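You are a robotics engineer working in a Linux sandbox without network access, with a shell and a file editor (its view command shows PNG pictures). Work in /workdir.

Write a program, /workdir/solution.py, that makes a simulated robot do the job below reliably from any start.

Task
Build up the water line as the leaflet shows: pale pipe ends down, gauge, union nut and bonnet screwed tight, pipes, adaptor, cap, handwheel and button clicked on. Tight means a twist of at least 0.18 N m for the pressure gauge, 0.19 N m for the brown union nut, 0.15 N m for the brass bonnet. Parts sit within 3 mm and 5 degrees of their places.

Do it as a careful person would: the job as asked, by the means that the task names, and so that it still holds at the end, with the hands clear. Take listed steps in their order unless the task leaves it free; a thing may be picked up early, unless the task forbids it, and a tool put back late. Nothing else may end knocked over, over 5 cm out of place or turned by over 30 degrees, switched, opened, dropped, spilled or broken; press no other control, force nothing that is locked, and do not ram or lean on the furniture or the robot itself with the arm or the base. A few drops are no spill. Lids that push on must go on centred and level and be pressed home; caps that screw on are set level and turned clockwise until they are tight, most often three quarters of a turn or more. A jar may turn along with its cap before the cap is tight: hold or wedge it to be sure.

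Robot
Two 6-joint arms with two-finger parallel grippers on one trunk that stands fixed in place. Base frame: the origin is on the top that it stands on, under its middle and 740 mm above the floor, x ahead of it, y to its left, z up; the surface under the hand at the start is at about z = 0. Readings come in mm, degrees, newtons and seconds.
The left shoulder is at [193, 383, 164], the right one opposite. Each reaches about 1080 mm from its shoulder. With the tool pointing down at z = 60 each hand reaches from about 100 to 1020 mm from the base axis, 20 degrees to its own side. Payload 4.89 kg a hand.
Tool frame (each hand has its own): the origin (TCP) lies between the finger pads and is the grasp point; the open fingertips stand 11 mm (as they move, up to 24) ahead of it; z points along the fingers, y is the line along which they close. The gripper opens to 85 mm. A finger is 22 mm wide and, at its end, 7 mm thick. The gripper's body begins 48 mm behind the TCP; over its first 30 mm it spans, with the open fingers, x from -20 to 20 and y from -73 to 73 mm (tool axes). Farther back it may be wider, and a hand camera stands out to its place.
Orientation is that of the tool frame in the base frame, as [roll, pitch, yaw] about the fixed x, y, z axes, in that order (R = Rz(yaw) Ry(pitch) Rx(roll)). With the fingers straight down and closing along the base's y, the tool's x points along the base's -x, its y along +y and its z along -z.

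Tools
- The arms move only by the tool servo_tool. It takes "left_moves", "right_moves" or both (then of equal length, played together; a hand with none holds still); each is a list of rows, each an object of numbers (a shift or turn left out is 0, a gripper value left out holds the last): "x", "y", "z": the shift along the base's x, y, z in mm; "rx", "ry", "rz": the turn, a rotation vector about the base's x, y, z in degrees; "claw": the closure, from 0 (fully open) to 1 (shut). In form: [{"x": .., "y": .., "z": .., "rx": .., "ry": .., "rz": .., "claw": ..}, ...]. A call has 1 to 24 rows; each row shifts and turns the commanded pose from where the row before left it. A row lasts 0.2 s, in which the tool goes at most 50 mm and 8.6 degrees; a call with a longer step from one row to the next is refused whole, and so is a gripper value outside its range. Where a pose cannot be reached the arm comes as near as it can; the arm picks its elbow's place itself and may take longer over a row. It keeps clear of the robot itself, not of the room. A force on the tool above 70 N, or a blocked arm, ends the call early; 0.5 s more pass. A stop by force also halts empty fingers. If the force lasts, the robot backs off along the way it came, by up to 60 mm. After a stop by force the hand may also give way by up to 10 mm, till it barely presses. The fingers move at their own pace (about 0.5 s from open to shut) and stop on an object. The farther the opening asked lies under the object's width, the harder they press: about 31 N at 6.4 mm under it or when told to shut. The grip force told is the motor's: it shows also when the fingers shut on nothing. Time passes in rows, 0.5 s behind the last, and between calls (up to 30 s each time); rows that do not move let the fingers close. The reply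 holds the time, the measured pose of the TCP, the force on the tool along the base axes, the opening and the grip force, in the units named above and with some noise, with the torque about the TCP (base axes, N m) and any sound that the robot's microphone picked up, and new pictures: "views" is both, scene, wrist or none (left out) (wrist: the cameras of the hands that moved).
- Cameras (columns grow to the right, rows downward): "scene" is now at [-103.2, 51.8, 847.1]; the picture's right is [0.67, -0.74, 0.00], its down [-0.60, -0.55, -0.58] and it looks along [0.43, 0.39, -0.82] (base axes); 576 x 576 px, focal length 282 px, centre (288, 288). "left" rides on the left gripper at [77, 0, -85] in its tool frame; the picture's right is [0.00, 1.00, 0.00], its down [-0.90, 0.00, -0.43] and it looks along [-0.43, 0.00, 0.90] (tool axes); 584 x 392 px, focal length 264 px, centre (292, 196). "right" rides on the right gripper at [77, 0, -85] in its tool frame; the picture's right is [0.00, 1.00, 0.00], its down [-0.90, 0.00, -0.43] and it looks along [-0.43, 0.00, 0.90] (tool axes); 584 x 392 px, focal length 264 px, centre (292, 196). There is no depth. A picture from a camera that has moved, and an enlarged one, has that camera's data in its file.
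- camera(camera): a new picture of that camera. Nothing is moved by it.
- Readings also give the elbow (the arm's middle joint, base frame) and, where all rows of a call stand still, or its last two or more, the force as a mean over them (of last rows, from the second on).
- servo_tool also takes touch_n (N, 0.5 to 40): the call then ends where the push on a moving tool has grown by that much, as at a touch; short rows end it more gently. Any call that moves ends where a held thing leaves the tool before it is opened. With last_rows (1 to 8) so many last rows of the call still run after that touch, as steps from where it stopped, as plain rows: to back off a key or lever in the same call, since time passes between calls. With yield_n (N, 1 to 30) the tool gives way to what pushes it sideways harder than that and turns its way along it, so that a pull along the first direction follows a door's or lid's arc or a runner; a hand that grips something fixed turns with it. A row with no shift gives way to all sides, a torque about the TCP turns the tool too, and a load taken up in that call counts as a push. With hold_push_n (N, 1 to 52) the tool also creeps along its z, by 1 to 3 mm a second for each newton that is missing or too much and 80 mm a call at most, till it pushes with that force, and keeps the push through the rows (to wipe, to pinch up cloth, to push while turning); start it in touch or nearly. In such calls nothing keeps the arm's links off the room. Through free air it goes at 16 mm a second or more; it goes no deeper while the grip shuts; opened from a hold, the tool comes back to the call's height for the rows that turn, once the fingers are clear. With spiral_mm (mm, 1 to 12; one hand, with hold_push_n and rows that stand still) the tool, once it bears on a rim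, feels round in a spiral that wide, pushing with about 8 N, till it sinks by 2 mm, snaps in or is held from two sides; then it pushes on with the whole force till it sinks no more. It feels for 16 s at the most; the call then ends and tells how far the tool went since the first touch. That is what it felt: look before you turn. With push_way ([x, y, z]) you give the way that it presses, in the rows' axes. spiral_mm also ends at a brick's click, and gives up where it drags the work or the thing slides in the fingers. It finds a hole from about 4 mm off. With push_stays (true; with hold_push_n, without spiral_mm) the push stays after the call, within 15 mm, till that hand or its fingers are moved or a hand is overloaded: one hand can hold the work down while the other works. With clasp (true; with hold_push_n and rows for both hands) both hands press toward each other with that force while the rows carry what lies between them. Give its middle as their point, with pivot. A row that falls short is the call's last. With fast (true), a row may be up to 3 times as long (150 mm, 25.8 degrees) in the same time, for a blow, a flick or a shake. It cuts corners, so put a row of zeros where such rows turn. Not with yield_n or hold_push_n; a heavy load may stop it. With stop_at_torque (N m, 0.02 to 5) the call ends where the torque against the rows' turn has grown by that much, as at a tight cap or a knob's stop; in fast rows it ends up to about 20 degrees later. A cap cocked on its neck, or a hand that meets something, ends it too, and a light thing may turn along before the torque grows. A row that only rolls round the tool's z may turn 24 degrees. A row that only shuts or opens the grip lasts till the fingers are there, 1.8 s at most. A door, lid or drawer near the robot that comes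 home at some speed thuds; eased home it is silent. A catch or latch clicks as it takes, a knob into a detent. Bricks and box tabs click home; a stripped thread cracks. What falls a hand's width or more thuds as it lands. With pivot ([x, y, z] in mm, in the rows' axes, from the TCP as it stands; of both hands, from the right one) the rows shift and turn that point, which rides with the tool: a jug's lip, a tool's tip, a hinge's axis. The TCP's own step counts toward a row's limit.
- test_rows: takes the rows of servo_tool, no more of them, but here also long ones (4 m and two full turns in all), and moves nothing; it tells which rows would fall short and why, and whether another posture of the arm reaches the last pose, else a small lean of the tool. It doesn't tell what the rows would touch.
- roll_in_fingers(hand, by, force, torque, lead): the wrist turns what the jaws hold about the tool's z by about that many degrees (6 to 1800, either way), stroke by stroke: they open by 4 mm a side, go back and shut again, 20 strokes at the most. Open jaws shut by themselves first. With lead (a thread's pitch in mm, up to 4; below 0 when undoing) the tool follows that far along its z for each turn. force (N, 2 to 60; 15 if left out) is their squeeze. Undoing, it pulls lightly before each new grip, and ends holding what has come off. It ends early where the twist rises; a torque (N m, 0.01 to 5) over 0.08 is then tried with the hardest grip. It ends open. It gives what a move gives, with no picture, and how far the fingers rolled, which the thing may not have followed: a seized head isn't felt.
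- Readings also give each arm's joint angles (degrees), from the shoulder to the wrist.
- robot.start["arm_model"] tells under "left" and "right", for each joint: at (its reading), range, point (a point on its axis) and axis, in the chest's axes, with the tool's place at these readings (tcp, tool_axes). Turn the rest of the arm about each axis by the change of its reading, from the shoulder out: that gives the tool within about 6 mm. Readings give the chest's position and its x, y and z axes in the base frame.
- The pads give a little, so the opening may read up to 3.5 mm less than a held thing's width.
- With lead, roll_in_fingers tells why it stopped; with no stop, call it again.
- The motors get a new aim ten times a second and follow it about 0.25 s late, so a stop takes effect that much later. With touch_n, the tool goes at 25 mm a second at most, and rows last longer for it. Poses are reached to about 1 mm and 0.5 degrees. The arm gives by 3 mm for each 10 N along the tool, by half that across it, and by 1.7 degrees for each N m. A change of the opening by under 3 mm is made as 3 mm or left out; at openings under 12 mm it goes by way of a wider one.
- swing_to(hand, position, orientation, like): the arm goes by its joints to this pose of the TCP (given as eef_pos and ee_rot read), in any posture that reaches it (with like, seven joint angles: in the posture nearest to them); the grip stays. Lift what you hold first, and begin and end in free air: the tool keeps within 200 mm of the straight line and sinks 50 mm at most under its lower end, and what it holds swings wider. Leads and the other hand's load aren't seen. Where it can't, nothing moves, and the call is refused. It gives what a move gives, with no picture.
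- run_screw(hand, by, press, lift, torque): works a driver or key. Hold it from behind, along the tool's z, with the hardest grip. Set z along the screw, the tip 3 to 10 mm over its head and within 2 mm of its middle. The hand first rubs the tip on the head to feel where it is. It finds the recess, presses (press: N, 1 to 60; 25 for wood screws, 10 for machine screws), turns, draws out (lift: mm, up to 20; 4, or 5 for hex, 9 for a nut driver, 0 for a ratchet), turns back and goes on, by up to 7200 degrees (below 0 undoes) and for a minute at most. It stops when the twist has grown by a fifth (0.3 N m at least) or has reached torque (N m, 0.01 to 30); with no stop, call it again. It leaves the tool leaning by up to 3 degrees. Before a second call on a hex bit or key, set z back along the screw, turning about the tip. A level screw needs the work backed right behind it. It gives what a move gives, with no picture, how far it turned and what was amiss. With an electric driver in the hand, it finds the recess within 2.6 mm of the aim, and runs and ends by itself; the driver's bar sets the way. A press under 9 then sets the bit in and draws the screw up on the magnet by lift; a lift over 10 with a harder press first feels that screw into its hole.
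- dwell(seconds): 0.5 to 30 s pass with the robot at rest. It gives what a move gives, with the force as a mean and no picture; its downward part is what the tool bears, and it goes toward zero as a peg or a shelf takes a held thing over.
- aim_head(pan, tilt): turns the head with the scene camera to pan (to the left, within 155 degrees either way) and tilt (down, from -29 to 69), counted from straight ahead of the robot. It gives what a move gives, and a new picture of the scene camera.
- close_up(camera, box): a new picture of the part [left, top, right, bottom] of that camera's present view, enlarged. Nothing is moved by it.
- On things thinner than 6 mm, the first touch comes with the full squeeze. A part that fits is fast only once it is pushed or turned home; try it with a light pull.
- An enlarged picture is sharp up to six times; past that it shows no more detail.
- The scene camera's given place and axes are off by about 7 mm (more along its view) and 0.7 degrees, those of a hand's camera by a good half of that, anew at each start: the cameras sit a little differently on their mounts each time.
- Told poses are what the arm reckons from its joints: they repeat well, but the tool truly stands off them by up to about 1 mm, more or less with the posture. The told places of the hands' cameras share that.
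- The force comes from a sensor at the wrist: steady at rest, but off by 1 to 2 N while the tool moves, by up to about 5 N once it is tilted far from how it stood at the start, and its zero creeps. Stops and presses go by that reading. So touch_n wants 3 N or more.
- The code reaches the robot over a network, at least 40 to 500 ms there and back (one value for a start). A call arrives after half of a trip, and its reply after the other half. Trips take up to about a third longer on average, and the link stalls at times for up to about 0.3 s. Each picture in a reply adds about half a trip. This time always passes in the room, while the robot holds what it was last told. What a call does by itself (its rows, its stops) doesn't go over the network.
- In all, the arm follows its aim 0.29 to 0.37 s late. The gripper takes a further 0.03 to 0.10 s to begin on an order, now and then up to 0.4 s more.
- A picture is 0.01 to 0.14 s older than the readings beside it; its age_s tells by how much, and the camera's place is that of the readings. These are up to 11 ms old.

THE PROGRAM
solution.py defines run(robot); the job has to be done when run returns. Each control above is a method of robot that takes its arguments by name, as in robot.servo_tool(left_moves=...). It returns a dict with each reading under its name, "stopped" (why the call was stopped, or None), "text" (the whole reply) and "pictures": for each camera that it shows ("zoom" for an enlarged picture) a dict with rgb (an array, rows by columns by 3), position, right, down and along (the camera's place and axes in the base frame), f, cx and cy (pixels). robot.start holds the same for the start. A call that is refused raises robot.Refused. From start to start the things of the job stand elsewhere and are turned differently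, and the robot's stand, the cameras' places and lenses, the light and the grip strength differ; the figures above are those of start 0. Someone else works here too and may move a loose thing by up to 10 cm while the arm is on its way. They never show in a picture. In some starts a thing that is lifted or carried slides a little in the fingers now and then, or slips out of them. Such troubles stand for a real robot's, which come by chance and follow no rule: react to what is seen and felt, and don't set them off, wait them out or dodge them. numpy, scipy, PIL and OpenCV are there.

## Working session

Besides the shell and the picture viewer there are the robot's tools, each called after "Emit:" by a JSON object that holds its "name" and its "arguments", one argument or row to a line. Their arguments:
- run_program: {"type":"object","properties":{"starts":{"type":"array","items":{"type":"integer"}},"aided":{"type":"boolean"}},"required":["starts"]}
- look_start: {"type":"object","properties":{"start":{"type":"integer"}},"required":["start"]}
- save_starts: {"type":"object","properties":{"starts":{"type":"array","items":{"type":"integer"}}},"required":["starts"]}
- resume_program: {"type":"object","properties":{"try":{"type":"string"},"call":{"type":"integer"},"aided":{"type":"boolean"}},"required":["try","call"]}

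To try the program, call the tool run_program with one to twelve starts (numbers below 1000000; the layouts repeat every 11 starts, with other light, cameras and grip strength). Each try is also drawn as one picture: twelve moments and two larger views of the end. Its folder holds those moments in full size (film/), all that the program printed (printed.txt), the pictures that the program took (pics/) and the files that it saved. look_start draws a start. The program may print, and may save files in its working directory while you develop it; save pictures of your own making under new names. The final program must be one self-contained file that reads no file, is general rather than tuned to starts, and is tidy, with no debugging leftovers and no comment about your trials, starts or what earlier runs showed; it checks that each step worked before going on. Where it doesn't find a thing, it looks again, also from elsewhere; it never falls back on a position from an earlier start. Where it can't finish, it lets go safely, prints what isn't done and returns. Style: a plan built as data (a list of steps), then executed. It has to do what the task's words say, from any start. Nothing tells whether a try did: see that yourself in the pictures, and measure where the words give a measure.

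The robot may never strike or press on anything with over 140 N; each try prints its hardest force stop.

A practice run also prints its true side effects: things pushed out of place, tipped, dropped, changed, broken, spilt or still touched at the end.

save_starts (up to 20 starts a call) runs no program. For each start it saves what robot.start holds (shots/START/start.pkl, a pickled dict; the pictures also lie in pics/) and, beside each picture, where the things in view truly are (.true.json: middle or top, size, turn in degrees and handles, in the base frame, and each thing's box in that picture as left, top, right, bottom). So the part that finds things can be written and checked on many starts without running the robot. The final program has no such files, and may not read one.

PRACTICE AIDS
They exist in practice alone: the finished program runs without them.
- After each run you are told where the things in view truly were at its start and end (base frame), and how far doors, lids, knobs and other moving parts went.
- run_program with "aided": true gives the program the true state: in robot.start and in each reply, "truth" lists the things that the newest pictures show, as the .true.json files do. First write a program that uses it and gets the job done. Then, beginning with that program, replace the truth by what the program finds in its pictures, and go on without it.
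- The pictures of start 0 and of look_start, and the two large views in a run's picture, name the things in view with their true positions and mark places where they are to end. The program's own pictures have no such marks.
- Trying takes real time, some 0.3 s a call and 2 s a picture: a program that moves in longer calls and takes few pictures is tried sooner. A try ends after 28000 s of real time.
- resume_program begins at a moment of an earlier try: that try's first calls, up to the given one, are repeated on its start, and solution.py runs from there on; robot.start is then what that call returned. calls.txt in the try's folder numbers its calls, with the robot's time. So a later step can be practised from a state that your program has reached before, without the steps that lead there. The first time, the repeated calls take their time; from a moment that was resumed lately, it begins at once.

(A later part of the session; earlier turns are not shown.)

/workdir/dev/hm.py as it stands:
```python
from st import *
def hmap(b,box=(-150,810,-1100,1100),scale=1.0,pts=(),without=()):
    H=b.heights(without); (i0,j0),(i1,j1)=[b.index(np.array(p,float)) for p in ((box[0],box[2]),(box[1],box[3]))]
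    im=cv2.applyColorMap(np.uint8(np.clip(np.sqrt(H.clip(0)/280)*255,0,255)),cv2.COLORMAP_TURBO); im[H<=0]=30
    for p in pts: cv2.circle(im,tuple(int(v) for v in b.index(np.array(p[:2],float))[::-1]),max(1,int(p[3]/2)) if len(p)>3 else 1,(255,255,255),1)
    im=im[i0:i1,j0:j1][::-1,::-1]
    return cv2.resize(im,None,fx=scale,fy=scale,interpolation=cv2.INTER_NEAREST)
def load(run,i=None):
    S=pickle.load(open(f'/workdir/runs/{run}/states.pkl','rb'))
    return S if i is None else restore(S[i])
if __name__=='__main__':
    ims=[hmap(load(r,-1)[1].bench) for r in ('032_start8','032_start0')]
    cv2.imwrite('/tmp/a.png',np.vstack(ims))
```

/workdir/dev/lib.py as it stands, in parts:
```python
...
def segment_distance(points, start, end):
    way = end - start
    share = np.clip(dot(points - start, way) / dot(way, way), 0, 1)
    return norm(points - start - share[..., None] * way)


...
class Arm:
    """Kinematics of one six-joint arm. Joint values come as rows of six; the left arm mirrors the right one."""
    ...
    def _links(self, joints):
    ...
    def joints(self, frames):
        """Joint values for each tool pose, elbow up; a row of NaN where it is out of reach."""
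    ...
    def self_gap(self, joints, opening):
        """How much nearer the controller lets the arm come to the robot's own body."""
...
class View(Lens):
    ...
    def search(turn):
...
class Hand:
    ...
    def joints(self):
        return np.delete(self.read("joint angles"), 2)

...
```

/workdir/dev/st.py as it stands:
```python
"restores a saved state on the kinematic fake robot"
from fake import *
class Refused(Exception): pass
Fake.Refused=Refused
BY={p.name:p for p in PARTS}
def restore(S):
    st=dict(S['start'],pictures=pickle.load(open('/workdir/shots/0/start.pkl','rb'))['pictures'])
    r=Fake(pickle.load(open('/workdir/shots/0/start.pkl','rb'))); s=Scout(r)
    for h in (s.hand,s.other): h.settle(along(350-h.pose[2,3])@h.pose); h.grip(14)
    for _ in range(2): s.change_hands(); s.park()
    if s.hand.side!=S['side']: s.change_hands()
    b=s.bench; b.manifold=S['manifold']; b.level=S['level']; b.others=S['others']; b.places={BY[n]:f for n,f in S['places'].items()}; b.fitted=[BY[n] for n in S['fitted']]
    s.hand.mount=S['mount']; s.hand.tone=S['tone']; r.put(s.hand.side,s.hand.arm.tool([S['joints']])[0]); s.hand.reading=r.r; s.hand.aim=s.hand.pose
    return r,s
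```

View /tmp/b.png

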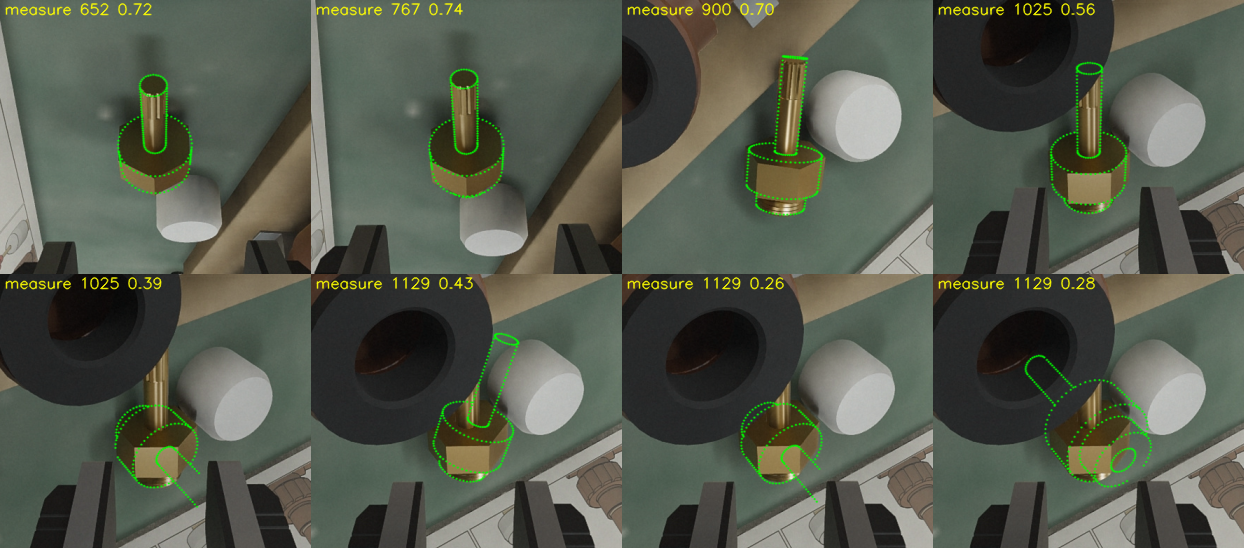

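View /tmp/a.png

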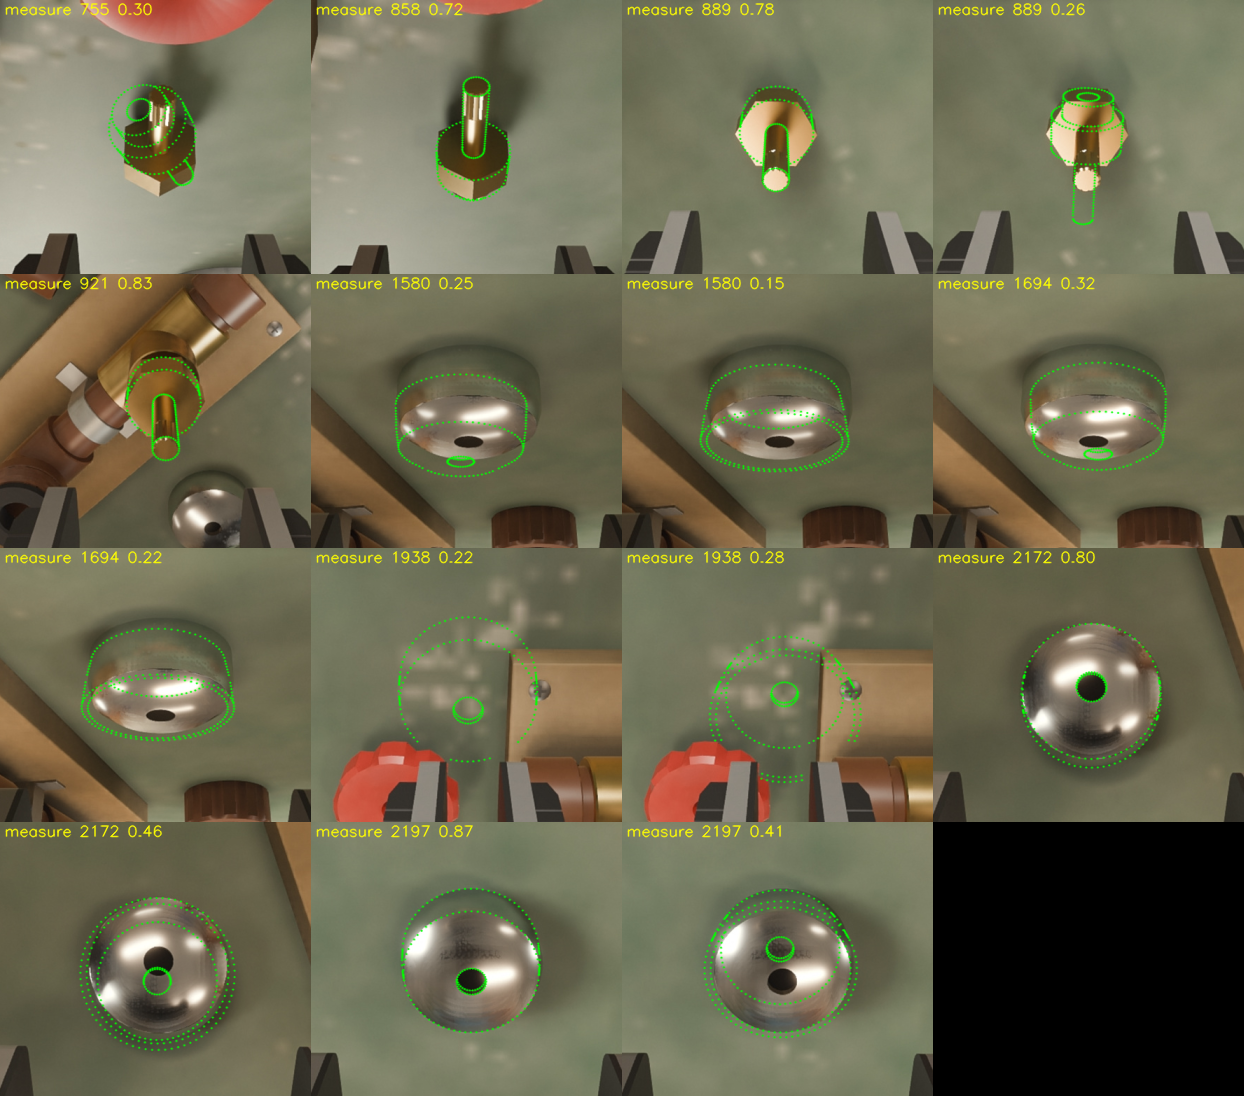

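```bash
cd /workdir/runs; for r in 032_start{0,1,5,8} 033_start{0,5,8} 034_start{13,14,15,17} 035_start{7,9,10,2}; do echo $r $(grep -B1 "in_hand brass bonnet" $r/log.txt | grep -E "take|in_hand" | sed -e 's/.*take True//; s/.*in_hand brass bonnet//; s/|.*//' | tr -s ' ' | head -4 | tr '\n' ';'); done; grep -c "left the tool" 03[2-5]*/moves.txt | grep -v ":0"; grep -h "in_hand" 03[2-5]*/log.txt | python3 -c "
import sys,re
for l in sys.stdin:
    v=[float(x) for x in re.search(r'd \[(.*?)\]',l).group(1).split()]
    if max(map(abs,v))>3.2: print(l[:110].rstrip())
"; awk '$1>=3290 && $1<=3400' 035_start2/log.txt | cut -c1-150; head -8 035_start2/log.txt | cut -c1-420
```

```text
032_start0 slant 37 w 30.8 30.9; sup 0.78 d [ 0.4 -0.7 0.6] lean 0.4 ; slant 0 w 26.9 31.1; sup 0.77 d [-0.3 -0.3 -2.2] lean 0.3 ;
032_start1 slant 22 w 30.8 31.4; sup 0.81 d [ 0.8 0.3 -0.6] lean 89.9 ; slant 45 w 30.8 31.4; sup 0.88 d [ 0. 0.2 -1. ] lean 0.2 ;
032_start5 slant 23 w 30.9 40.7; sup 0.68 d [-0.1 0.3 0.8] lean 90.1 ; slant 30 w 30.9 41.0; sup 0.85 d [-0.1 0.1 -0.2] lean 0.6 ;
032_start8 slant 53 w 30.8 23.3; sup 0.91 d [ 0.9 0.2 -1.6] lean 0.3 ; slant 0 w 26.8 24.3; sup 0.86 d [ 0.1 -0.4 -0.4] lean 0.7 ;
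033_start0 slant 38 w 30.8 30.4; sup 0.82 d [ 0.5 -0.7 -0.4] lean 0.2 ; slant 0 w 26.9 31.1; sup 0.84 d [ 0.3 -0.8 -0.2] lean 0.4 ;
033_start5 slant 30 w 30.9 40.9; sup 0.74 d [ 0.7 -0.3 1.6] lean 0.5 ; slant 1 w 30.9 40.3; sup 0.83 d [ 0.1 -0.9 -0.6] lean 0.4 ;
033_start8 slant 53 w 30.8 23.8; sup 0.87 d [ 1.2 -0.4 -2.3] lean 0.3 ; slant 0 w 30.0 23.9; sup 0.79 d [-0. -0.2 -1.7] lean 0.3 ;
034_start13 slant 30 w 30.7 35.9; sup 0.86 d [2.1 0.1 0.6] lean 0.2 ; slant 0 w 26.7 35.8; sup 0.89 d [ 0.2 0.3 -1.6] lean 0.3 ;
034_start14 slant 30 w 30.7 31.9; sup 0.82 d [ 0.3 -0.3 1. ] lean 0.4 ; slant 0 w 30.7 32.0; sup 0.80 d [ 0.5 -0.6 0.6] lean 0.4 ;
034_start15 slant 53 w 8.7 32.8; sup 0.90 d [ 1.3 0.5 -3.3] lean 0.3 ; slant 0 w 26.7 32.6; sup 0.86 d [-0. 1. 1.] lean 1.0 ;
034_start17 slant 45 w 8.8 30.5; sup 0.84 d [ 0.3 -0.5 -1.2] lean 0.1 ; slant 0 w 30.8 30.3; sup 0.82 d [-0.2 0.1 -1.8] lean 0.5 ;
035_start7
035_start9 slant 0 w 26.8 29.9; sup 0.86 d [ 0. -0.3 -0.6] lean 0.3 ;
035_start10 slant 23 w 30.8 36.5; sup 0.85 d [-0.3 0.3 0.4] lean 90.2 ; slant 45 w 30.8 36.8; sup 0.85 d [ 0.7 -0.7 -2.4] lean 0.2 ;
035_start2 slant 30 w 30.8 29.8; sup 0.85 d [ 0.4 0.9 -0.2] lean 0.8 ; slant 0 w 26.9 29.6; sup 0.87 d [ 0.2 0.4 -2.6] lean 0.2 ;
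033_start5/moves.txt:1
034_start13/moves.txt:2
035_start7/moves.txt:2
298   in_hand long brown pipe sup 0.75 d [-3.1  0.1  3.3] lean 1.0 | err [-1.  2.] foot 38.0 tilt 0
3290   in_hand short brown pipe sup 0.88 d [-0.4  0.6 -1.1] lean 0.2 | err [1. 1.] foot 164.0 tilt 0
3290   receiver brown union tail sup 0.95 d [ 0.5 -0.3  0. ] lean 0.0 | err [0. 0.] foot 69.0 tilt 0
3301   in at 88.3 (meets 87.5) snaps 0
3307   snaps 1
3314   on_line short brown pipe sup 0.74 d [ 0.6 -0.2  0.4] lean 0.7 | err [0. 0.] foot 86.0 tilt 0
3314 STEP blue index button call 1815
3314  stand blue index button
3314   righting lean 0 -> 0 drop 0 rest 0 w 17
3324   measure blue index button sup 0.87 d [-0.2 -0.5  0. ] lean 89.0 | err [-0.  1.] foot -3.0 tilt 90
3324   measure blue index button sup 0.59 d [ 0.2 -0.3  0. ] lean 52.0 | err [-1.  1.] foot -3.0 tilt 90
3324   measure blue index button sup 0.59 d [-0.3 -0.3 -0. ] lean 0.0 | err [-1.  1.] foot -3.0 tilt 90
3324   measure blue index button sup 0.48 d [-0.1 -0.1  0. ] lean 180.0 | err [-4.  2.] foot -3.0 tilt 90
3324   take False slant 15 w 29.7 0.1
3324  stand blue index button
3327   drag [26.  0.  0.] slant 20
3344  stand blue index button
3344   righting lean 89 -> 52 drop 0 rest 52 w 17
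3351   measure blue index button sup 0.52 d [-1.  -0.3 -0. ] lean 0.0 | err [-1.  1.] foot -2.0 tilt 90
3351   measure blue index button sup 0.62 d [ 1.1 -0.9  0. ] lean 52.0 | err [-0.  3.] foot -2.0 tilt 90
3351   measure blue index button sup 0.38 d [0.4 0.8 0. ] lean 180.0 | err [-3.  3.] foot -2.0 tilt 90
3351   measure blue index button sup 0.58 d [0.3 0.3 0. ] lean 89.0 | err [-1.  1.] foot -2.0 tilt 90
3351   take False slant 13 w 28.8 0.0
3351  stand blue index button
3354   drag [26.  0.  0.] slant 20
3370  stand blue index button
3370   righting lean 52 -> 0 drop 0 rest 0 w 17
3376   measure blue index button sup 0.88 d [0.3 0.1 0. ] lean 52.0 | err [0. 1.] foot -5.0 tilt 49
3376   measure blue index button sup 0.48 d [ 0.  -0.6 -0. ] lean 0.0 | err [1. 0.] foot -5.0 tilt 49
3376   measure blue index button sup 0.38 d [0.7 0.4 0. ] lean 89.0 | err [-1.  3.] foot -5.0 tilt 49
3376   measure blue index button sup 0.44 d [-0.5  0.1  0. ] lean 180.0 | err [-1.  4.] foot -5.0 tilt 49
3376   take False slant 8 w 28.8 0.1
3376  stand blue index button
3376   righting lean 52 -> 0 drop 0 rest 0 w 17
3386   measure blue index button sup 0.96 d [-0.   0.2  0. ] lean 52.0 | err [0. 0.] foot -5.0 tilt 49
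3386   measure blue index button sup 0.50 d [ 0.9 -1.4 -0. ] lean 0.0 | err [-0.  1.] foot -5.0 tilt 49
3386   measure blue index button sup 0.50 d [ 0.3 -0.   0. ] lean 89.0 | err [-1.  1.] foot -5.0 tilt 49
3386   measure blue index button sup 0.44 d [ 0.1 -1.   0. ] lean 180.0 | err [ 0. -2.] foot -5.0 tilt 49
3392   take True slant 16 w 16.8 30.2
3399   in_hand blue index button sup 1.00 d [-0.5  0.9 -0.5] lean 0.5 | err [1. 1.] foot 39.0 tilt 3
119  chart {'button': (404, 378, 0, 0.93), 'handwheel': (354, 133, 0, 0.91), 'nut': (240, 462, 0, 0.89), 'gasket': (248, 203, 0, 0.89), 'cap': (224, 622, 0, 0.85), 'gauge': (296, 602, 0, 0.85), 'pipe': (390, 624, 90, 0.76), 'bonnet': (269, 118, 90, 0.82), 'adaptor': (402, 494, 90, 0.82), 'tail': (150, 291, 0, 0.75), 'jumper': (451, 346, 0, 0.75), 'washer': (434, 422, 0, 0.72), 'dome': (240, 288, 0, 0.63)} 
   missing []
119 STEP brass jumper call 92
152   measure brass jumper sup 0.91 d [-0.4 -0.2  0. ] lean 0.0 | err [1. 0.] foot 0.0 tilt 0
159   take True slant 0 w 6.0 28.4
164   SLIP brass jumper travel tcp [441. 328. 116.]
164 TROUBLE Trouble('the held thing left the tool') call 101 ['fit', 'bring', 'carry', 'go', 'travel', 'follow', 'servo']
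237  chart {'button': (404, 378, 0, 0.95), 'handwheel': (354, 134, 0, 0.88), 'nut': (240, 463, 0, 0.87), 'gasket': (248, 202, 0, 0.85), 'cap': (224, 622, 0, 0.85), 'gauge': (296, 602, 0, 0.84), 'pipe': (392, 622, 90, 0.82), 'bonnet': (268, 118, 90, 0.82), 'adaptor': (402, 494, 90, 0.82), 'tail': (150, 290, 0, 0.77), 'jumper': (449, 344, 0, 0.75), 'washer': (434, 422, 0, 0.74), 'dome': (239, 289, 0, 0.58)} Traceback (most recent call last):
  File "<string>", line 4, in <module>
    v=[float(x) for x in re.search(r'd \[(.*?)\]',l).group(1).split()]
                         ^^^^^^^^^^^^^^^^^^^^^^^^^^^^^^^^^
AttributeError: 'NoneType' object has no attribute 'group'
```

```bash
cd /workdir/dev; grep -h "meet the robot" ../runs/035*/moves.txt | cut -c1-150; cat > q.py <<'E'
from hm import *
for run,calls in (('035_start9',[(243,43)]),('035_start10',[(1475,0),(1542,0)]),('035_start2',[(637,43)]),('034_start17',[(678,25)])):
  S=load(run)
  for c,opening in calls:
    st=next(s for s in S if s['call']==c); self=Arm(st['side'],st['start']); joints=st['joints'][None]
    aside, upper, fore, link, x, z = (vector[:, None] for vector in self._links(joints))
    wrist = self.shoulder + upper + fore + self.OFFSET * aside
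    hand = np.array([[0, opening / 2 + 2, 2, 25], [0, -opening / 2 - 2, 2, 25], [84, 0, -102, 23],
                         [0, opening / 5 + 33, -53, 37], [0, -opening / 5 - 33, -53, 37], [0, 0, -150, 47],
                         [0, 0, -215, 47], [0, 0, -280, 47], [-43, 0, -110, 21]])
    centres = wrist + self.WRIST * link + hand[:, :1] * x + hand[:, 1:2] * np.cross(z, x) + (self.TOOL + hand[:, 2:3]) * z
    centres = np.concatenate([centres, wrist + np.array([[13], [94]]) * link], 1)
    radii = np.r_[hand[:, 3], 75, 75]; root = self.shoulder + 136 * aside
    print(run,joints.round(),self.self_gap(joints,opening))
    print('  upper',(segment_distance(centres, root, root + upper) - 78.5-radii).round())
    print('  base',(segment_distance(centres, self.shoulder * [1, 1, 0], self.shoulder) - 89-radii).round())
    print('  sh',(segment_distance(centres, self.shoulder , root) -radii-72).round())
E
python3 q.py; cat fitself.py | head -30; grep -l test_rows *.py
```

```text
1475 2678.0 r 8 [26.0, 0.0, 0.0, 0.0, 0.0, 0.0]  {'hold_push_n': 3, 'push_way': [0, 0, -1]} -> [14.6, -304.3, 39.2] P  F [-7.2, -0.2, 1.9] M 0.78 w 0.
1542 2776.8 r 18 [-385.6, -137.9, -268.6, -31.1, 40.5, 88.4]   -> [12.6, -298.5, 68.9] P  F [-6.0, -0.1, 1.5] M 0.66 w 0.0 29.7  ["right hand out of r
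1613 2878.3 r 6 [0.0, 0.0, 50.0, 0.0, 0.0, 0.0]   -> [-4.0, -309.6, 85.2] P [-280.8    2.7   58. ] F [-2.5, -2.5, -0.4] M 0.19 w 16.8 36.5  ["right ha
637 1181.5 l 15 [-24.6, -3.3, -60.5, -0.1, -0.1, 0.0]  {'touch_n': 7} -> [188.4, 313.7, 39.8] P  F [0.8, -0.2, 0.6] M -0.02 w 48.8 0.1  ["left hand ou
709 1299.9 l 6 [0.0, 0.0, 50.0, 0.0, 0.0, 0.0]   -> [187.3, 312.0, 41.8] P [-170.3  -20.8   28.9] F [1.0, -0.4, 0.3] M -0.04 w 36.8 29.9  ["left hand 
243 558.7 l 14 [-5.4, -26.2, -59.1, -0.2, 0.2, 0.0]  {'touch_n': 7} -> [278.9, 377.2, 86.5] P  F [-1.2, -0.2, -0.7] M 0.09 w 21.2 0.0  ["left hand out
035_start9 [[-46. -34. 150.  95.  78.  54.]] [-4.24]
  upper [[ 29.  72.  56.  -4.  73.  60. 105. 157.  83.  49.  95.]]
  base [[ 88. 131. 151.  60. 139. 105. 134. 174. 113.  90. 119.]]
  sh [[ 36.  79.  63.   2.  80.  67. 112. 165.  89.  68. 102.]]
035_start10 [[ 63.   3. 146.  92. 100.  38.]] [7.5]
  upper [[ 54.  52.  25.  62.  38.  85. 134. 185. 122.  75. 123.]]
  base [[ 10.   8.  91.  59.  15. 101. 153. 208. 103. 116. 145.]]
  sh [[ 54.  52.  31.  68.  32.  91. 140. 194. 122.  99. 131.]]
035_start10 [[ 73.  -2. 142.  86. 103. -53.]] [10.9]
  upper [[ 44.  48.  92.  20.  79.  97. 149. 201. 107.  94. 139.]]
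  base [[ 14.  15.  59.  42.  53. 113. 167. 224. 132. 137. 160.]]
  sh [[ 40.  44.  72.  25.  75. 103. 156. 212. 114. 122. 148.]]
035_start2 [[ -11.  -30.  156.  104.   91. -156.]] [11.74]
  upper [[ 70.  54. 125.  51.  21.  37.  75. 125.  12.  13.  63.]]
  base [[ 74.  30. 124.  93.  18.  73. 105. 148.  75.  57.  91.]]
  sh [[ 76.  58. 128.  57.  20.  43.  82. 131.  18.  29.  69.]]
034_start17 [[-76. -32. 157. 107. 100.  80.]] [6.98]
  upper [[ 61.  85.  44.   7.  76.  40.  74. 121.  75.   8.  60.]]
  base [[ 20.  45. 118.   9.  73.  66. 101. 148.  64.  53.  88.]]
  sh [[ 60.  86.  51.   6.  80.  45.  80. 127.  68.  23.  67.]]
import sys,re,collections; sys.path.insert(0,'dev')
from kin0 import *
from scipy.optimize import minimize,least_squares
D=pickle.load(open('runs/007_start5/probe.pkl','rb'))
print(collections.Counter(re.sub(r'[-\d.]+','',t.split(';')[0].split('(')[-1]) for *_,t in D))
B=[];F=[];I=[]
for w,q0,q,ts,t in D:
    m=re.search(r'row (\d+): the arm would meet.*?short by ([\d.]+)',t)
    if m:
        k=int(m.group(1))-1; qa=q0+(q-q0)*ts[k-1]; qb=q0+(q-q0)*ts[k]; L=np.linalg.norm(fk('right',qa)[0]-fk('right',qb)[0])
        B.append(np.r_[qb+(qa-qb)*min(1.5,float(m.group(2))/L),w,k])
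    elif t.startswith('every'): F.append(np.r_[q,w,0])
B=np.array(B);F=np.array(F);print(len(B),len(F))
def frames(Q):
    q0,q1,q3,q4,q5,q6=np.radians(Q[:,:6]).T[...,None]
    h=np.c_[np.cos(q0),np.sin(q0),0*q0];n=np.c_[-h[:,1],h[:,0],0*q0]
    S=np.array([0,0,164.])+0*h
    E=S+425*(h*np.sin(q1)+Z*np.cos(q1)); W=E+392*(h*np.sin(q1+q3)+Z*np.cos(q1+q3))
    p=q1+q3-q4; e=h*np.cos(p)-Z*np.sin(p); d=-(Z*np.cos(p)+h*np.sin(p))
    tz=n*np.cos(q5)+d*np.sin(q5); tx=-e*np.cos(q6)-np.cross(tz,e)*np.sin(q6)
    return dict(h=h,n=n,S=S,E=E,W=W,e=e,tx=tx,tz=tz,ty=np.cross(tz,tx),P=W+134*n+100*e+242*tz)
def seg(X,A,Bb):
    d=(Bb-A)[:,None]; t=np.clip(((X-A[:,None])*d).sum(2)/(d*d).sum(2),0,1); return np.linalg.norm(X-A[:,None]-t[...,None]*d,axis=2).min(1)
def table(Q,x):
    f=frames(Q); T=lambda pts:np.stack([f['P']+a*f['tx']+b*f['ty']+c*f['tz'] for a,b,c in pts],1); w=Q[:,6:7]/2
    mov={'wrist':T([(0,0,z) for z in np.linspace(x[0],-150,6)]),'body':T([(0,0,z) for z in np.linspace(-150,x[1],4)]),'cam':T([(x[2],y,x[3]) for y in(-x[4],0,x[4])]),'box':T([(x[5],0,x[6])]),
      'fing':np.stack([f['P']+s*(w+x[7])*f['ty']+z*f['tz'] for s in(-1,1) for z in(5,-15)],1),
      'knuck':np.stack([f['P']+s*(w*x[15]+x[8])*f['ty']+x[9]*f['tz'] for s in(-1,1)],1),
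      'w2':np.stack([f['W']+134*f['n']+k*f['e'] for k in(x[10],30,80)],1),'w1':np.stack([f['W']+k*f['n'] for k in(0,60)],1)}
    st={'base':(f['S']*0,f['S']),'sh':(f['S'],f['S']+x[11]*f['n']),'up':(f['S']+x[12]*f['n'],f['E']+x[12]*f['n']),'fore':(f['E']+7*f['n'],f['W']+7*f['n'])}
e1.py
e4.py
```

```bash
cd /workdir && ls && wc -l src/*.py && cat src/10_head.py src/20_shape.py
```

```text
dev
lst.py
pics
runs
shots
solution.py
src
start0
   130 src/10_head.py
   184 src/20_shape.py
   113 src/30_data.py
   153 src/40_arm.py
   227 src/50_view.py
   206 src/60_plan.py
   125 src/62_chart.py
    86 src/65_grip.py
   148 src/70_hand.py
   254 src/75_scout.py
   235 src/80_carry.py
   263 src/85_fit.py
    50 src/90_plan.py
  2174 total
"""Builds up the water line of the leaflet with the arm that stands nearest to its manifold.

Every part is a solid of revolution. Its outline serves to find it in the hand camera's pictures, to measure
its pose (on the bench, in the fingers and on the line), to choose grips and to keep the arm clear of it.
Lengths are in mm and angles in degrees. A pose is a 4 x 4 matrix; a part's origin is the middle of the end
that goes down, and its z runs along its axis.
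"""
import heapq
from contextlib import contextmanager, suppress
from dataclasses import dataclass
from functools import cache, cached_property
from itertools import islice, product

import cv2
import numpy as np
from scipy import ndimage
from scipy.optimize import least_squares
from scipy.spatial.distance import cdist
from scipy.spatial.transform import Rotation

UP = np.array([0.0, 0.0, 1.0])


class Trouble(Exception):
    """An attempt went wrong; the step looks again and starts over."""


class Shortfall(Trouble):
    """The controller would not take the arm all the way."""


# ---------------------------------------------------------------- poses

def pose(shift=(0, 0, 0), turn=(0, 0, 0)):
    """The pose with this position and this rotation vector."""
    result = np.eye(4)
    result[:3, :3] = Rotation.from_rotvec(turn, degrees=True).as_matrix()
    result[:3, 3] = shift
    return result


def spin(angle):
    return pose(turn=(0, 0, angle))


def pitch(angle):
    return pose(turn=(0, angle, 0))


def along(length):
    return pose((0, 0, length))


def about(centre, angle):
    """The turn about the upright line through a point."""
    return pose(centre) @ spin(angle) @ pose(-centre)


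def sites(rows):
    """The upright poses for rows of x, y, z and heading."""
    rows = np.asarray(rows, float)
    frames = np.tile(np.eye(4), (len(rows), 1, 1))
    frames[:, :3, :3] = Rotation.from_rotvec(rows[:, 3:] * UP, degrees=True).as_matrix()
    frames[:, :3, 3] = rows[:, :3]
    return frames


def invert(frame):
    return np.linalg.inv(frame)


def apply(frame, points):
    return np.asarray(points, float) @ frame[:3, :3].T + frame[:3, 3]


def apply_all(frames, points):
    """The points in each of many poses."""
    return points @ frames[:, :3, :3].swapaxes(1, 2) + frames[:, None, :3, 3]


def placed(frame, edges):
    """Points and directions in a pose."""
    return apply(frame, edges[0]), edges[1] @ frame[:3, :3].T


def difference(start, end):
    """Shift and rotation vector, in base axes, that lead from one pose to another."""
    turn = Rotation.from_matrix(end[:3, :3] @ start[:3, :3].T).as_rotvec(degrees=True)
    return np.r_[end[:3, 3] - start[:3, 3], turn]


def lean(frame):
    """Angle between a pose's z and the vertical."""
    return float(np.degrees(np.arccos(np.clip(frame[2, 2], -1, 1))))


def spun_like(frame, other):
    """A pose, turned about its own z to lie as near as it can to another."""
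    between = frame[:3, :3].T @ other[:3, :3]
    return frame @ spin(np.degrees(np.arctan2(between[1, 0] - between[0, 1], between[0, 0] + between[1, 1])))


def slant(tool):
    """Angle between the fingers and straight down."""
    return 180 - lean(tool)


def norm(vectors):
    return np.linalg.norm(vectors, axis=-1)


def unit(vectors):
    return vectors / np.maximum(norm(vectors), 1e-9)[..., None]


def dot(a, b):
    return np.sum(a * b, axis=-1)


def lattice(*axes):
    """All combinations of the given coordinates, one a row."""
    return np.stack(np.meshgrid(*axes, indexing="ij"), -1).reshape(-1, len(axes)).astype(float)


def segment_distance(points, start, end):
    way = end - start
    share = np.clip(dot(points - start, way) / dot(way, way), 0, 1)
    return norm(points - start - share[..., None] * way)


# ---------------------------------------------------------------- shapes

# How each material differs from the bench in log(red / green), log(blue / green) and log(brightness): mean, spread
COLOURS = (
    ("bench", (0.00, 0.00, 0.00), (0.03, 0.03, 0.25)),
    ("bench", (0.02, -0.01, -0.55), (0.035, 0.035, 0.30)),
    ("brown", (0.45, -0.17, -0.60), (0.06, 0.06, 0.45)),
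    ("brown", (0.33, -0.04, -0.03), (0.06, 0.04, 0.18)),
    ("pale", (0.23, 0.00, 0.30), (0.04, 0.05, 0.20)),
    ("blue", (-0.38, 0.46, -0.10), (0.17, 0.09, 0.40)),
    ("brass", (0.24, -0.41, -0.60), (0.08, 0.12, 0.45)),
    ("brass", (0.21, -0.16, 0.15), (0.04, 0.09, 0.25)),
    ("red", (0.85, -0.02, -0.15), (0.20, 0.07, 0.35)),
    ("orange", (0.52, -0.13, 0.18), (0.10, 0.10, 0.20)),
    ("black", (0.09, 0.10, -0.75), (0.03, 0.04, 0.30)),
    ("white", (0.08, 0.12, 0.55), (0.03, 0.035, 0.18)),
    ("steel", (0.08, 0.08, -0.05), (0.045, 0.055, 0.45)),
    ("wood", (0.25, -0.15, -0.05), (0.035, 0.045, 0.22)),
)
MATERIALS = list(dict.fromkeys(name for name, _, _ in COLOURS))


def revolve(section, angle):
    """Points or vectors (radial, axial) turned about the axis by angles in radians."""
    radial, axial = np.asarray(section, float).T
    return np.stack(np.broadcast_arrays(radial * np.cos(angle), radial * np.sin(angle), axial), -1)


class Shape:
    """A solid of revolution, from its outline: (radius, height, material up to the next corner), anticlockwise.

    rough lists the corners that are truly ribbed or six-sided; their edges are trusted less.
    """

    CELL = 0.2

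    def __init__(self, *outline, rough=()):
        self.corners = np.array([corner[:2] for corner in outline], float)
        self.materials = np.array([MATERIALS.index(corner[2]) for corner in outline])
        self.radius, self.height = self.corners.max(0)
        self.middle = np.array([0, 0, self.height / 2])
        self.reach = float(norm(self.corners - [0, self.height / 2]).max())
        self.faces = list(zip(self.corners, np.roll(self.corners, -1, 0)))
        self.trust = np.where(np.isin(np.arange(len(outline)), rough), 0.3, 1.0)

    @cached_property
    def section(self):
        """Material of each cell of the half section, 0 for air."""
        pixels = np.rint(self.corners / self.CELL + [0, 1]).astype(np.int32)
        size = pixels.max(0)[::-1] + 2
        solid = cv2.fillPoly(np.zeros(size, np.uint8), [pixels], 1)
        skin = np.zeros(size, np.uint8)
        for a, b, material in zip(pixels, np.roll(pixels, -1, 0), self.materials):
            if a[0] + b[0] > 0:
                cv2.line(skin, a.tolist(), b.tolist(), int(material))
        nearest = ndimage.distance_transform_edt(skin == 0, return_distances=False, return_indices=True)
        return skin[tuple(nearest)] * solid

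    @cached_property
    def core(self):
        """The half section less a thin skin, so that a surface does not hide itself."""
        return cv2.erode((self.section > 0).astype(np.uint8), np.ones((3, 3), np.uint8))

    def _look_up(self, table, points):
        row = np.clip(points[..., 2] / self.CELL + 1.5, 0, table.shape[0] - 1).astype(int)
        column = np.minimum(np.hypot(points[..., 0], points[..., 1]) / self.CELL + 0.5, table.shape[1] - 1)
        return table[row, column.astype(int)]

    def cast(self, eye, rays):
        """The material that each ray from the eye meets first, 0 for none."""
        depth = dot(self.middle - eye, rays)[:, None] + np.arange(-self.reach, self.reach, 0.8)
        met = self._look_up(self.section, eye + depth[..., None] * rays[:, None])
        return met[np.arange(len(met)), (met > 0).argmax(1)]

    @cached_property
    def looks(self):
        """How the shape looks from afar, at each five degrees off its axis, on a plane across the line of sight.

        Gives points of a lattice followed by points on edges, the materials at the first (0: the band about the
        outline; -1: tells nothing), and the directions of the second.
        """
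        fine, sides = (self.reach + 6) / 22, np.arange(-22, 23)
        across, kept = lattice(sides, sides) * fine, lattice(sides, sides) @ [1, 3] % 10 == 0
        looks = []
        for angle in range(0, 181, 5):
            frame = pose(self.middle) @ pitch(angle)
            eye = apply(frame, [0, 0, 400])
            met = self.cast(eye, unit(apply(frame, np.c_[across, 0 * kept]) - eye)).astype(np.int32)
            gap = ndimage.distance_transform_edt(met.reshape(len(sides), -1) == 0).ravel() * fine
            points, directions = placed(invert(frame), self.edges(eye))
            some = np.searchsorted(np.cumsum(norm(directions)), np.linspace(0.01, 0.99, 60) * norm(directions).sum())
            points = points[some, :2] / (1 - points[some, 2:] / 400)
            looks.append((np.float32(np.r_[across[kept], points]),
                          np.where((gap == 0) | ((gap > 1.8) & (gap < 6.5)), met, -1)[kept],
                          np.float32(directions[some, :2])))
        return [np.array(series) for series in zip(*looks)]

    @cached_property
    def main(self):
        """The materials that make up a good share of what is seen."""
        areas = np.bincount(self.looks[1][self.looks[1] > 0])
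        return np.flatnonzero(areas > 0.15 * areas.sum())

    def look(self, frames, eye, project):
        """The looks in these poses, as they fall in a picture: pixels with materials, and pixels with directions."""
        middles, axes = frames[:, :3] @ np.r_[self.middle, 1], frames[:, :3, 2]
        sight = unit(eye - middles)
        second = unit(np.cross(axes, sight) + [1e-6, 0, 0])
        centres = project(middles)
        basis = np.float32(np.stack([project(middles + way) - centres for way in (np.cross(second, sight), second)], 1))
        angles = np.degrees(np.arccos(np.clip(dot(axes, sight), -1, 1)))
        points, materials, directions = (series[np.rint(angles / 5).astype(int)] for series in self.looks)
        areas, edges = np.split(np.float32(centres[:, None]) + points @ basis, [materials.shape[1]], 1)
        return areas, materials, edges, directions @ basis

    def hides(self, eye, points):
        steps = np.arange(0.7, 2 * self.reach, 0.7)[:, None]
        return self._look_up(self.core, points[:, None] + steps * unit(eye - points)[:, None]).any(1)

    @cached_property
    def rims(self):
        """Points round each corner, their directions, the normals of the faces there, and which are creases."""
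        normals = unit(np.roll(self.corners, -1, 0) - self.corners)[:, ::-1] * [1, -1]
        creases = (dot(normals, np.roll(normals, 1, 0)) < 0.82) | (self.materials != np.roll(self.materials, 1))
        counts = np.where(self.corners[:, 0] > 0, 24 + 2 * self.corners[:, 0], 0).astype(int)
        corner = np.repeat(np.arange(len(counts)), counts)
        angle = np.concatenate([np.linspace(0, 2 * np.pi, count, endpoint=False) for count in counts])
        faces = np.stack([revolve(normals[corner - 1], angle), revolve(normals[corner], angle)])
        ways = revolve([1, 0], angle + np.pi / 2) * self.trust[corner, None]
        return revolve(self.corners[corner], angle), ways, faces, creases[corner]

    def edges(self, eye):
        """Points and directions (as long as their trust) of the rims and flanks that show as edges from the eye."""
        rims, ways, faces, creases = self.rims
        facing = (dot(faces, eye - rims) > 0).sum(0)
        shown = (facing == 1) | (creases & (facing == 2))
        points, directions = [rims[shown]], [ways[shown]]
        for (start, end), trust in zip(self.faces, np.maximum(self.trust, np.roll(self.trust, -1))):
            widening, rise = end - start
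            grazing = (rise * start[0] + widening * (eye[2] - start[1])) / (rise * np.hypot(*eye[:2]) + 1e-9)
            if rise > 1 and start[0] > 0 and abs(grazing) < 1:
                flank = np.linspace(start, end, int(rise / 1.5) + 3)[1:-1]
                for angle in np.arctan2(eye[1], eye[0]) + np.array([-1, 1]) * np.arccos(grazing):
                    points.append(revolve(flank, angle))
                    directions.append(np.tile(trust * revolve(unit(end - start), angle), (len(flank), 1)))
        points, directions = np.concatenate(points), np.concatenate(directions)
        seen = ~self.hides(eye, points)
        return points[seen], directions[seen]

    def skin(self, spacing):
        """Points all over the surface."""
        rings = np.concatenate([np.linspace(a, b, int(norm(b - a) / spacing) + 2)[:-1] for a, b in self.faces])
        counts = (2 * np.pi * rings[:, 0] / spacing).astype(int) + 1
        angles = [np.linspace(0, 2 * np.pi, count, endpoint=False) for count in counts]
        return revolve(np.repeat(rings, counts, 0), np.concatenate(angles))

    def resting(self, leaning):
        """The pose on a level surface through the origin, with the middle over it and the axis leaning toward x."""
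        frame = pitch(leaning) @ pose(-self.middle)
        lowest = frame[2, 3] + np.min(self.corners[:, 1] * frame[2, 2] - self.corners[:, 0] * abs(frame[0, 2]))
        return along(-lowest) @ frame

    @cached_property
    def weight(self):
        """Height of the centre of mass."""
        row, column = np.nonzero(self.section)
        return np.average((row - 1) * self.CELL, weights=column)

    @cached_property
    def settles(self):
        """For each whole degree of lean, the lean to which the shape falls when it is let go on a level surface."""
        angles = np.radians(np.arange(181))[:, None]
        height = np.max((self.weight - self.corners[:, 1]) * np.cos(angles) + self.corners[:, 0] * np.sin(angles), 1)
        leans = np.arange(181)
        for _ in range(180):
            around = np.clip(leans[:, None] + np.arange(-3, 4), 0, 180)
            leans = around[np.arange(181), height[around].argmin(1)]
        return leans

    @property
    def rests(self):
        return np.unique(self.settles)
```

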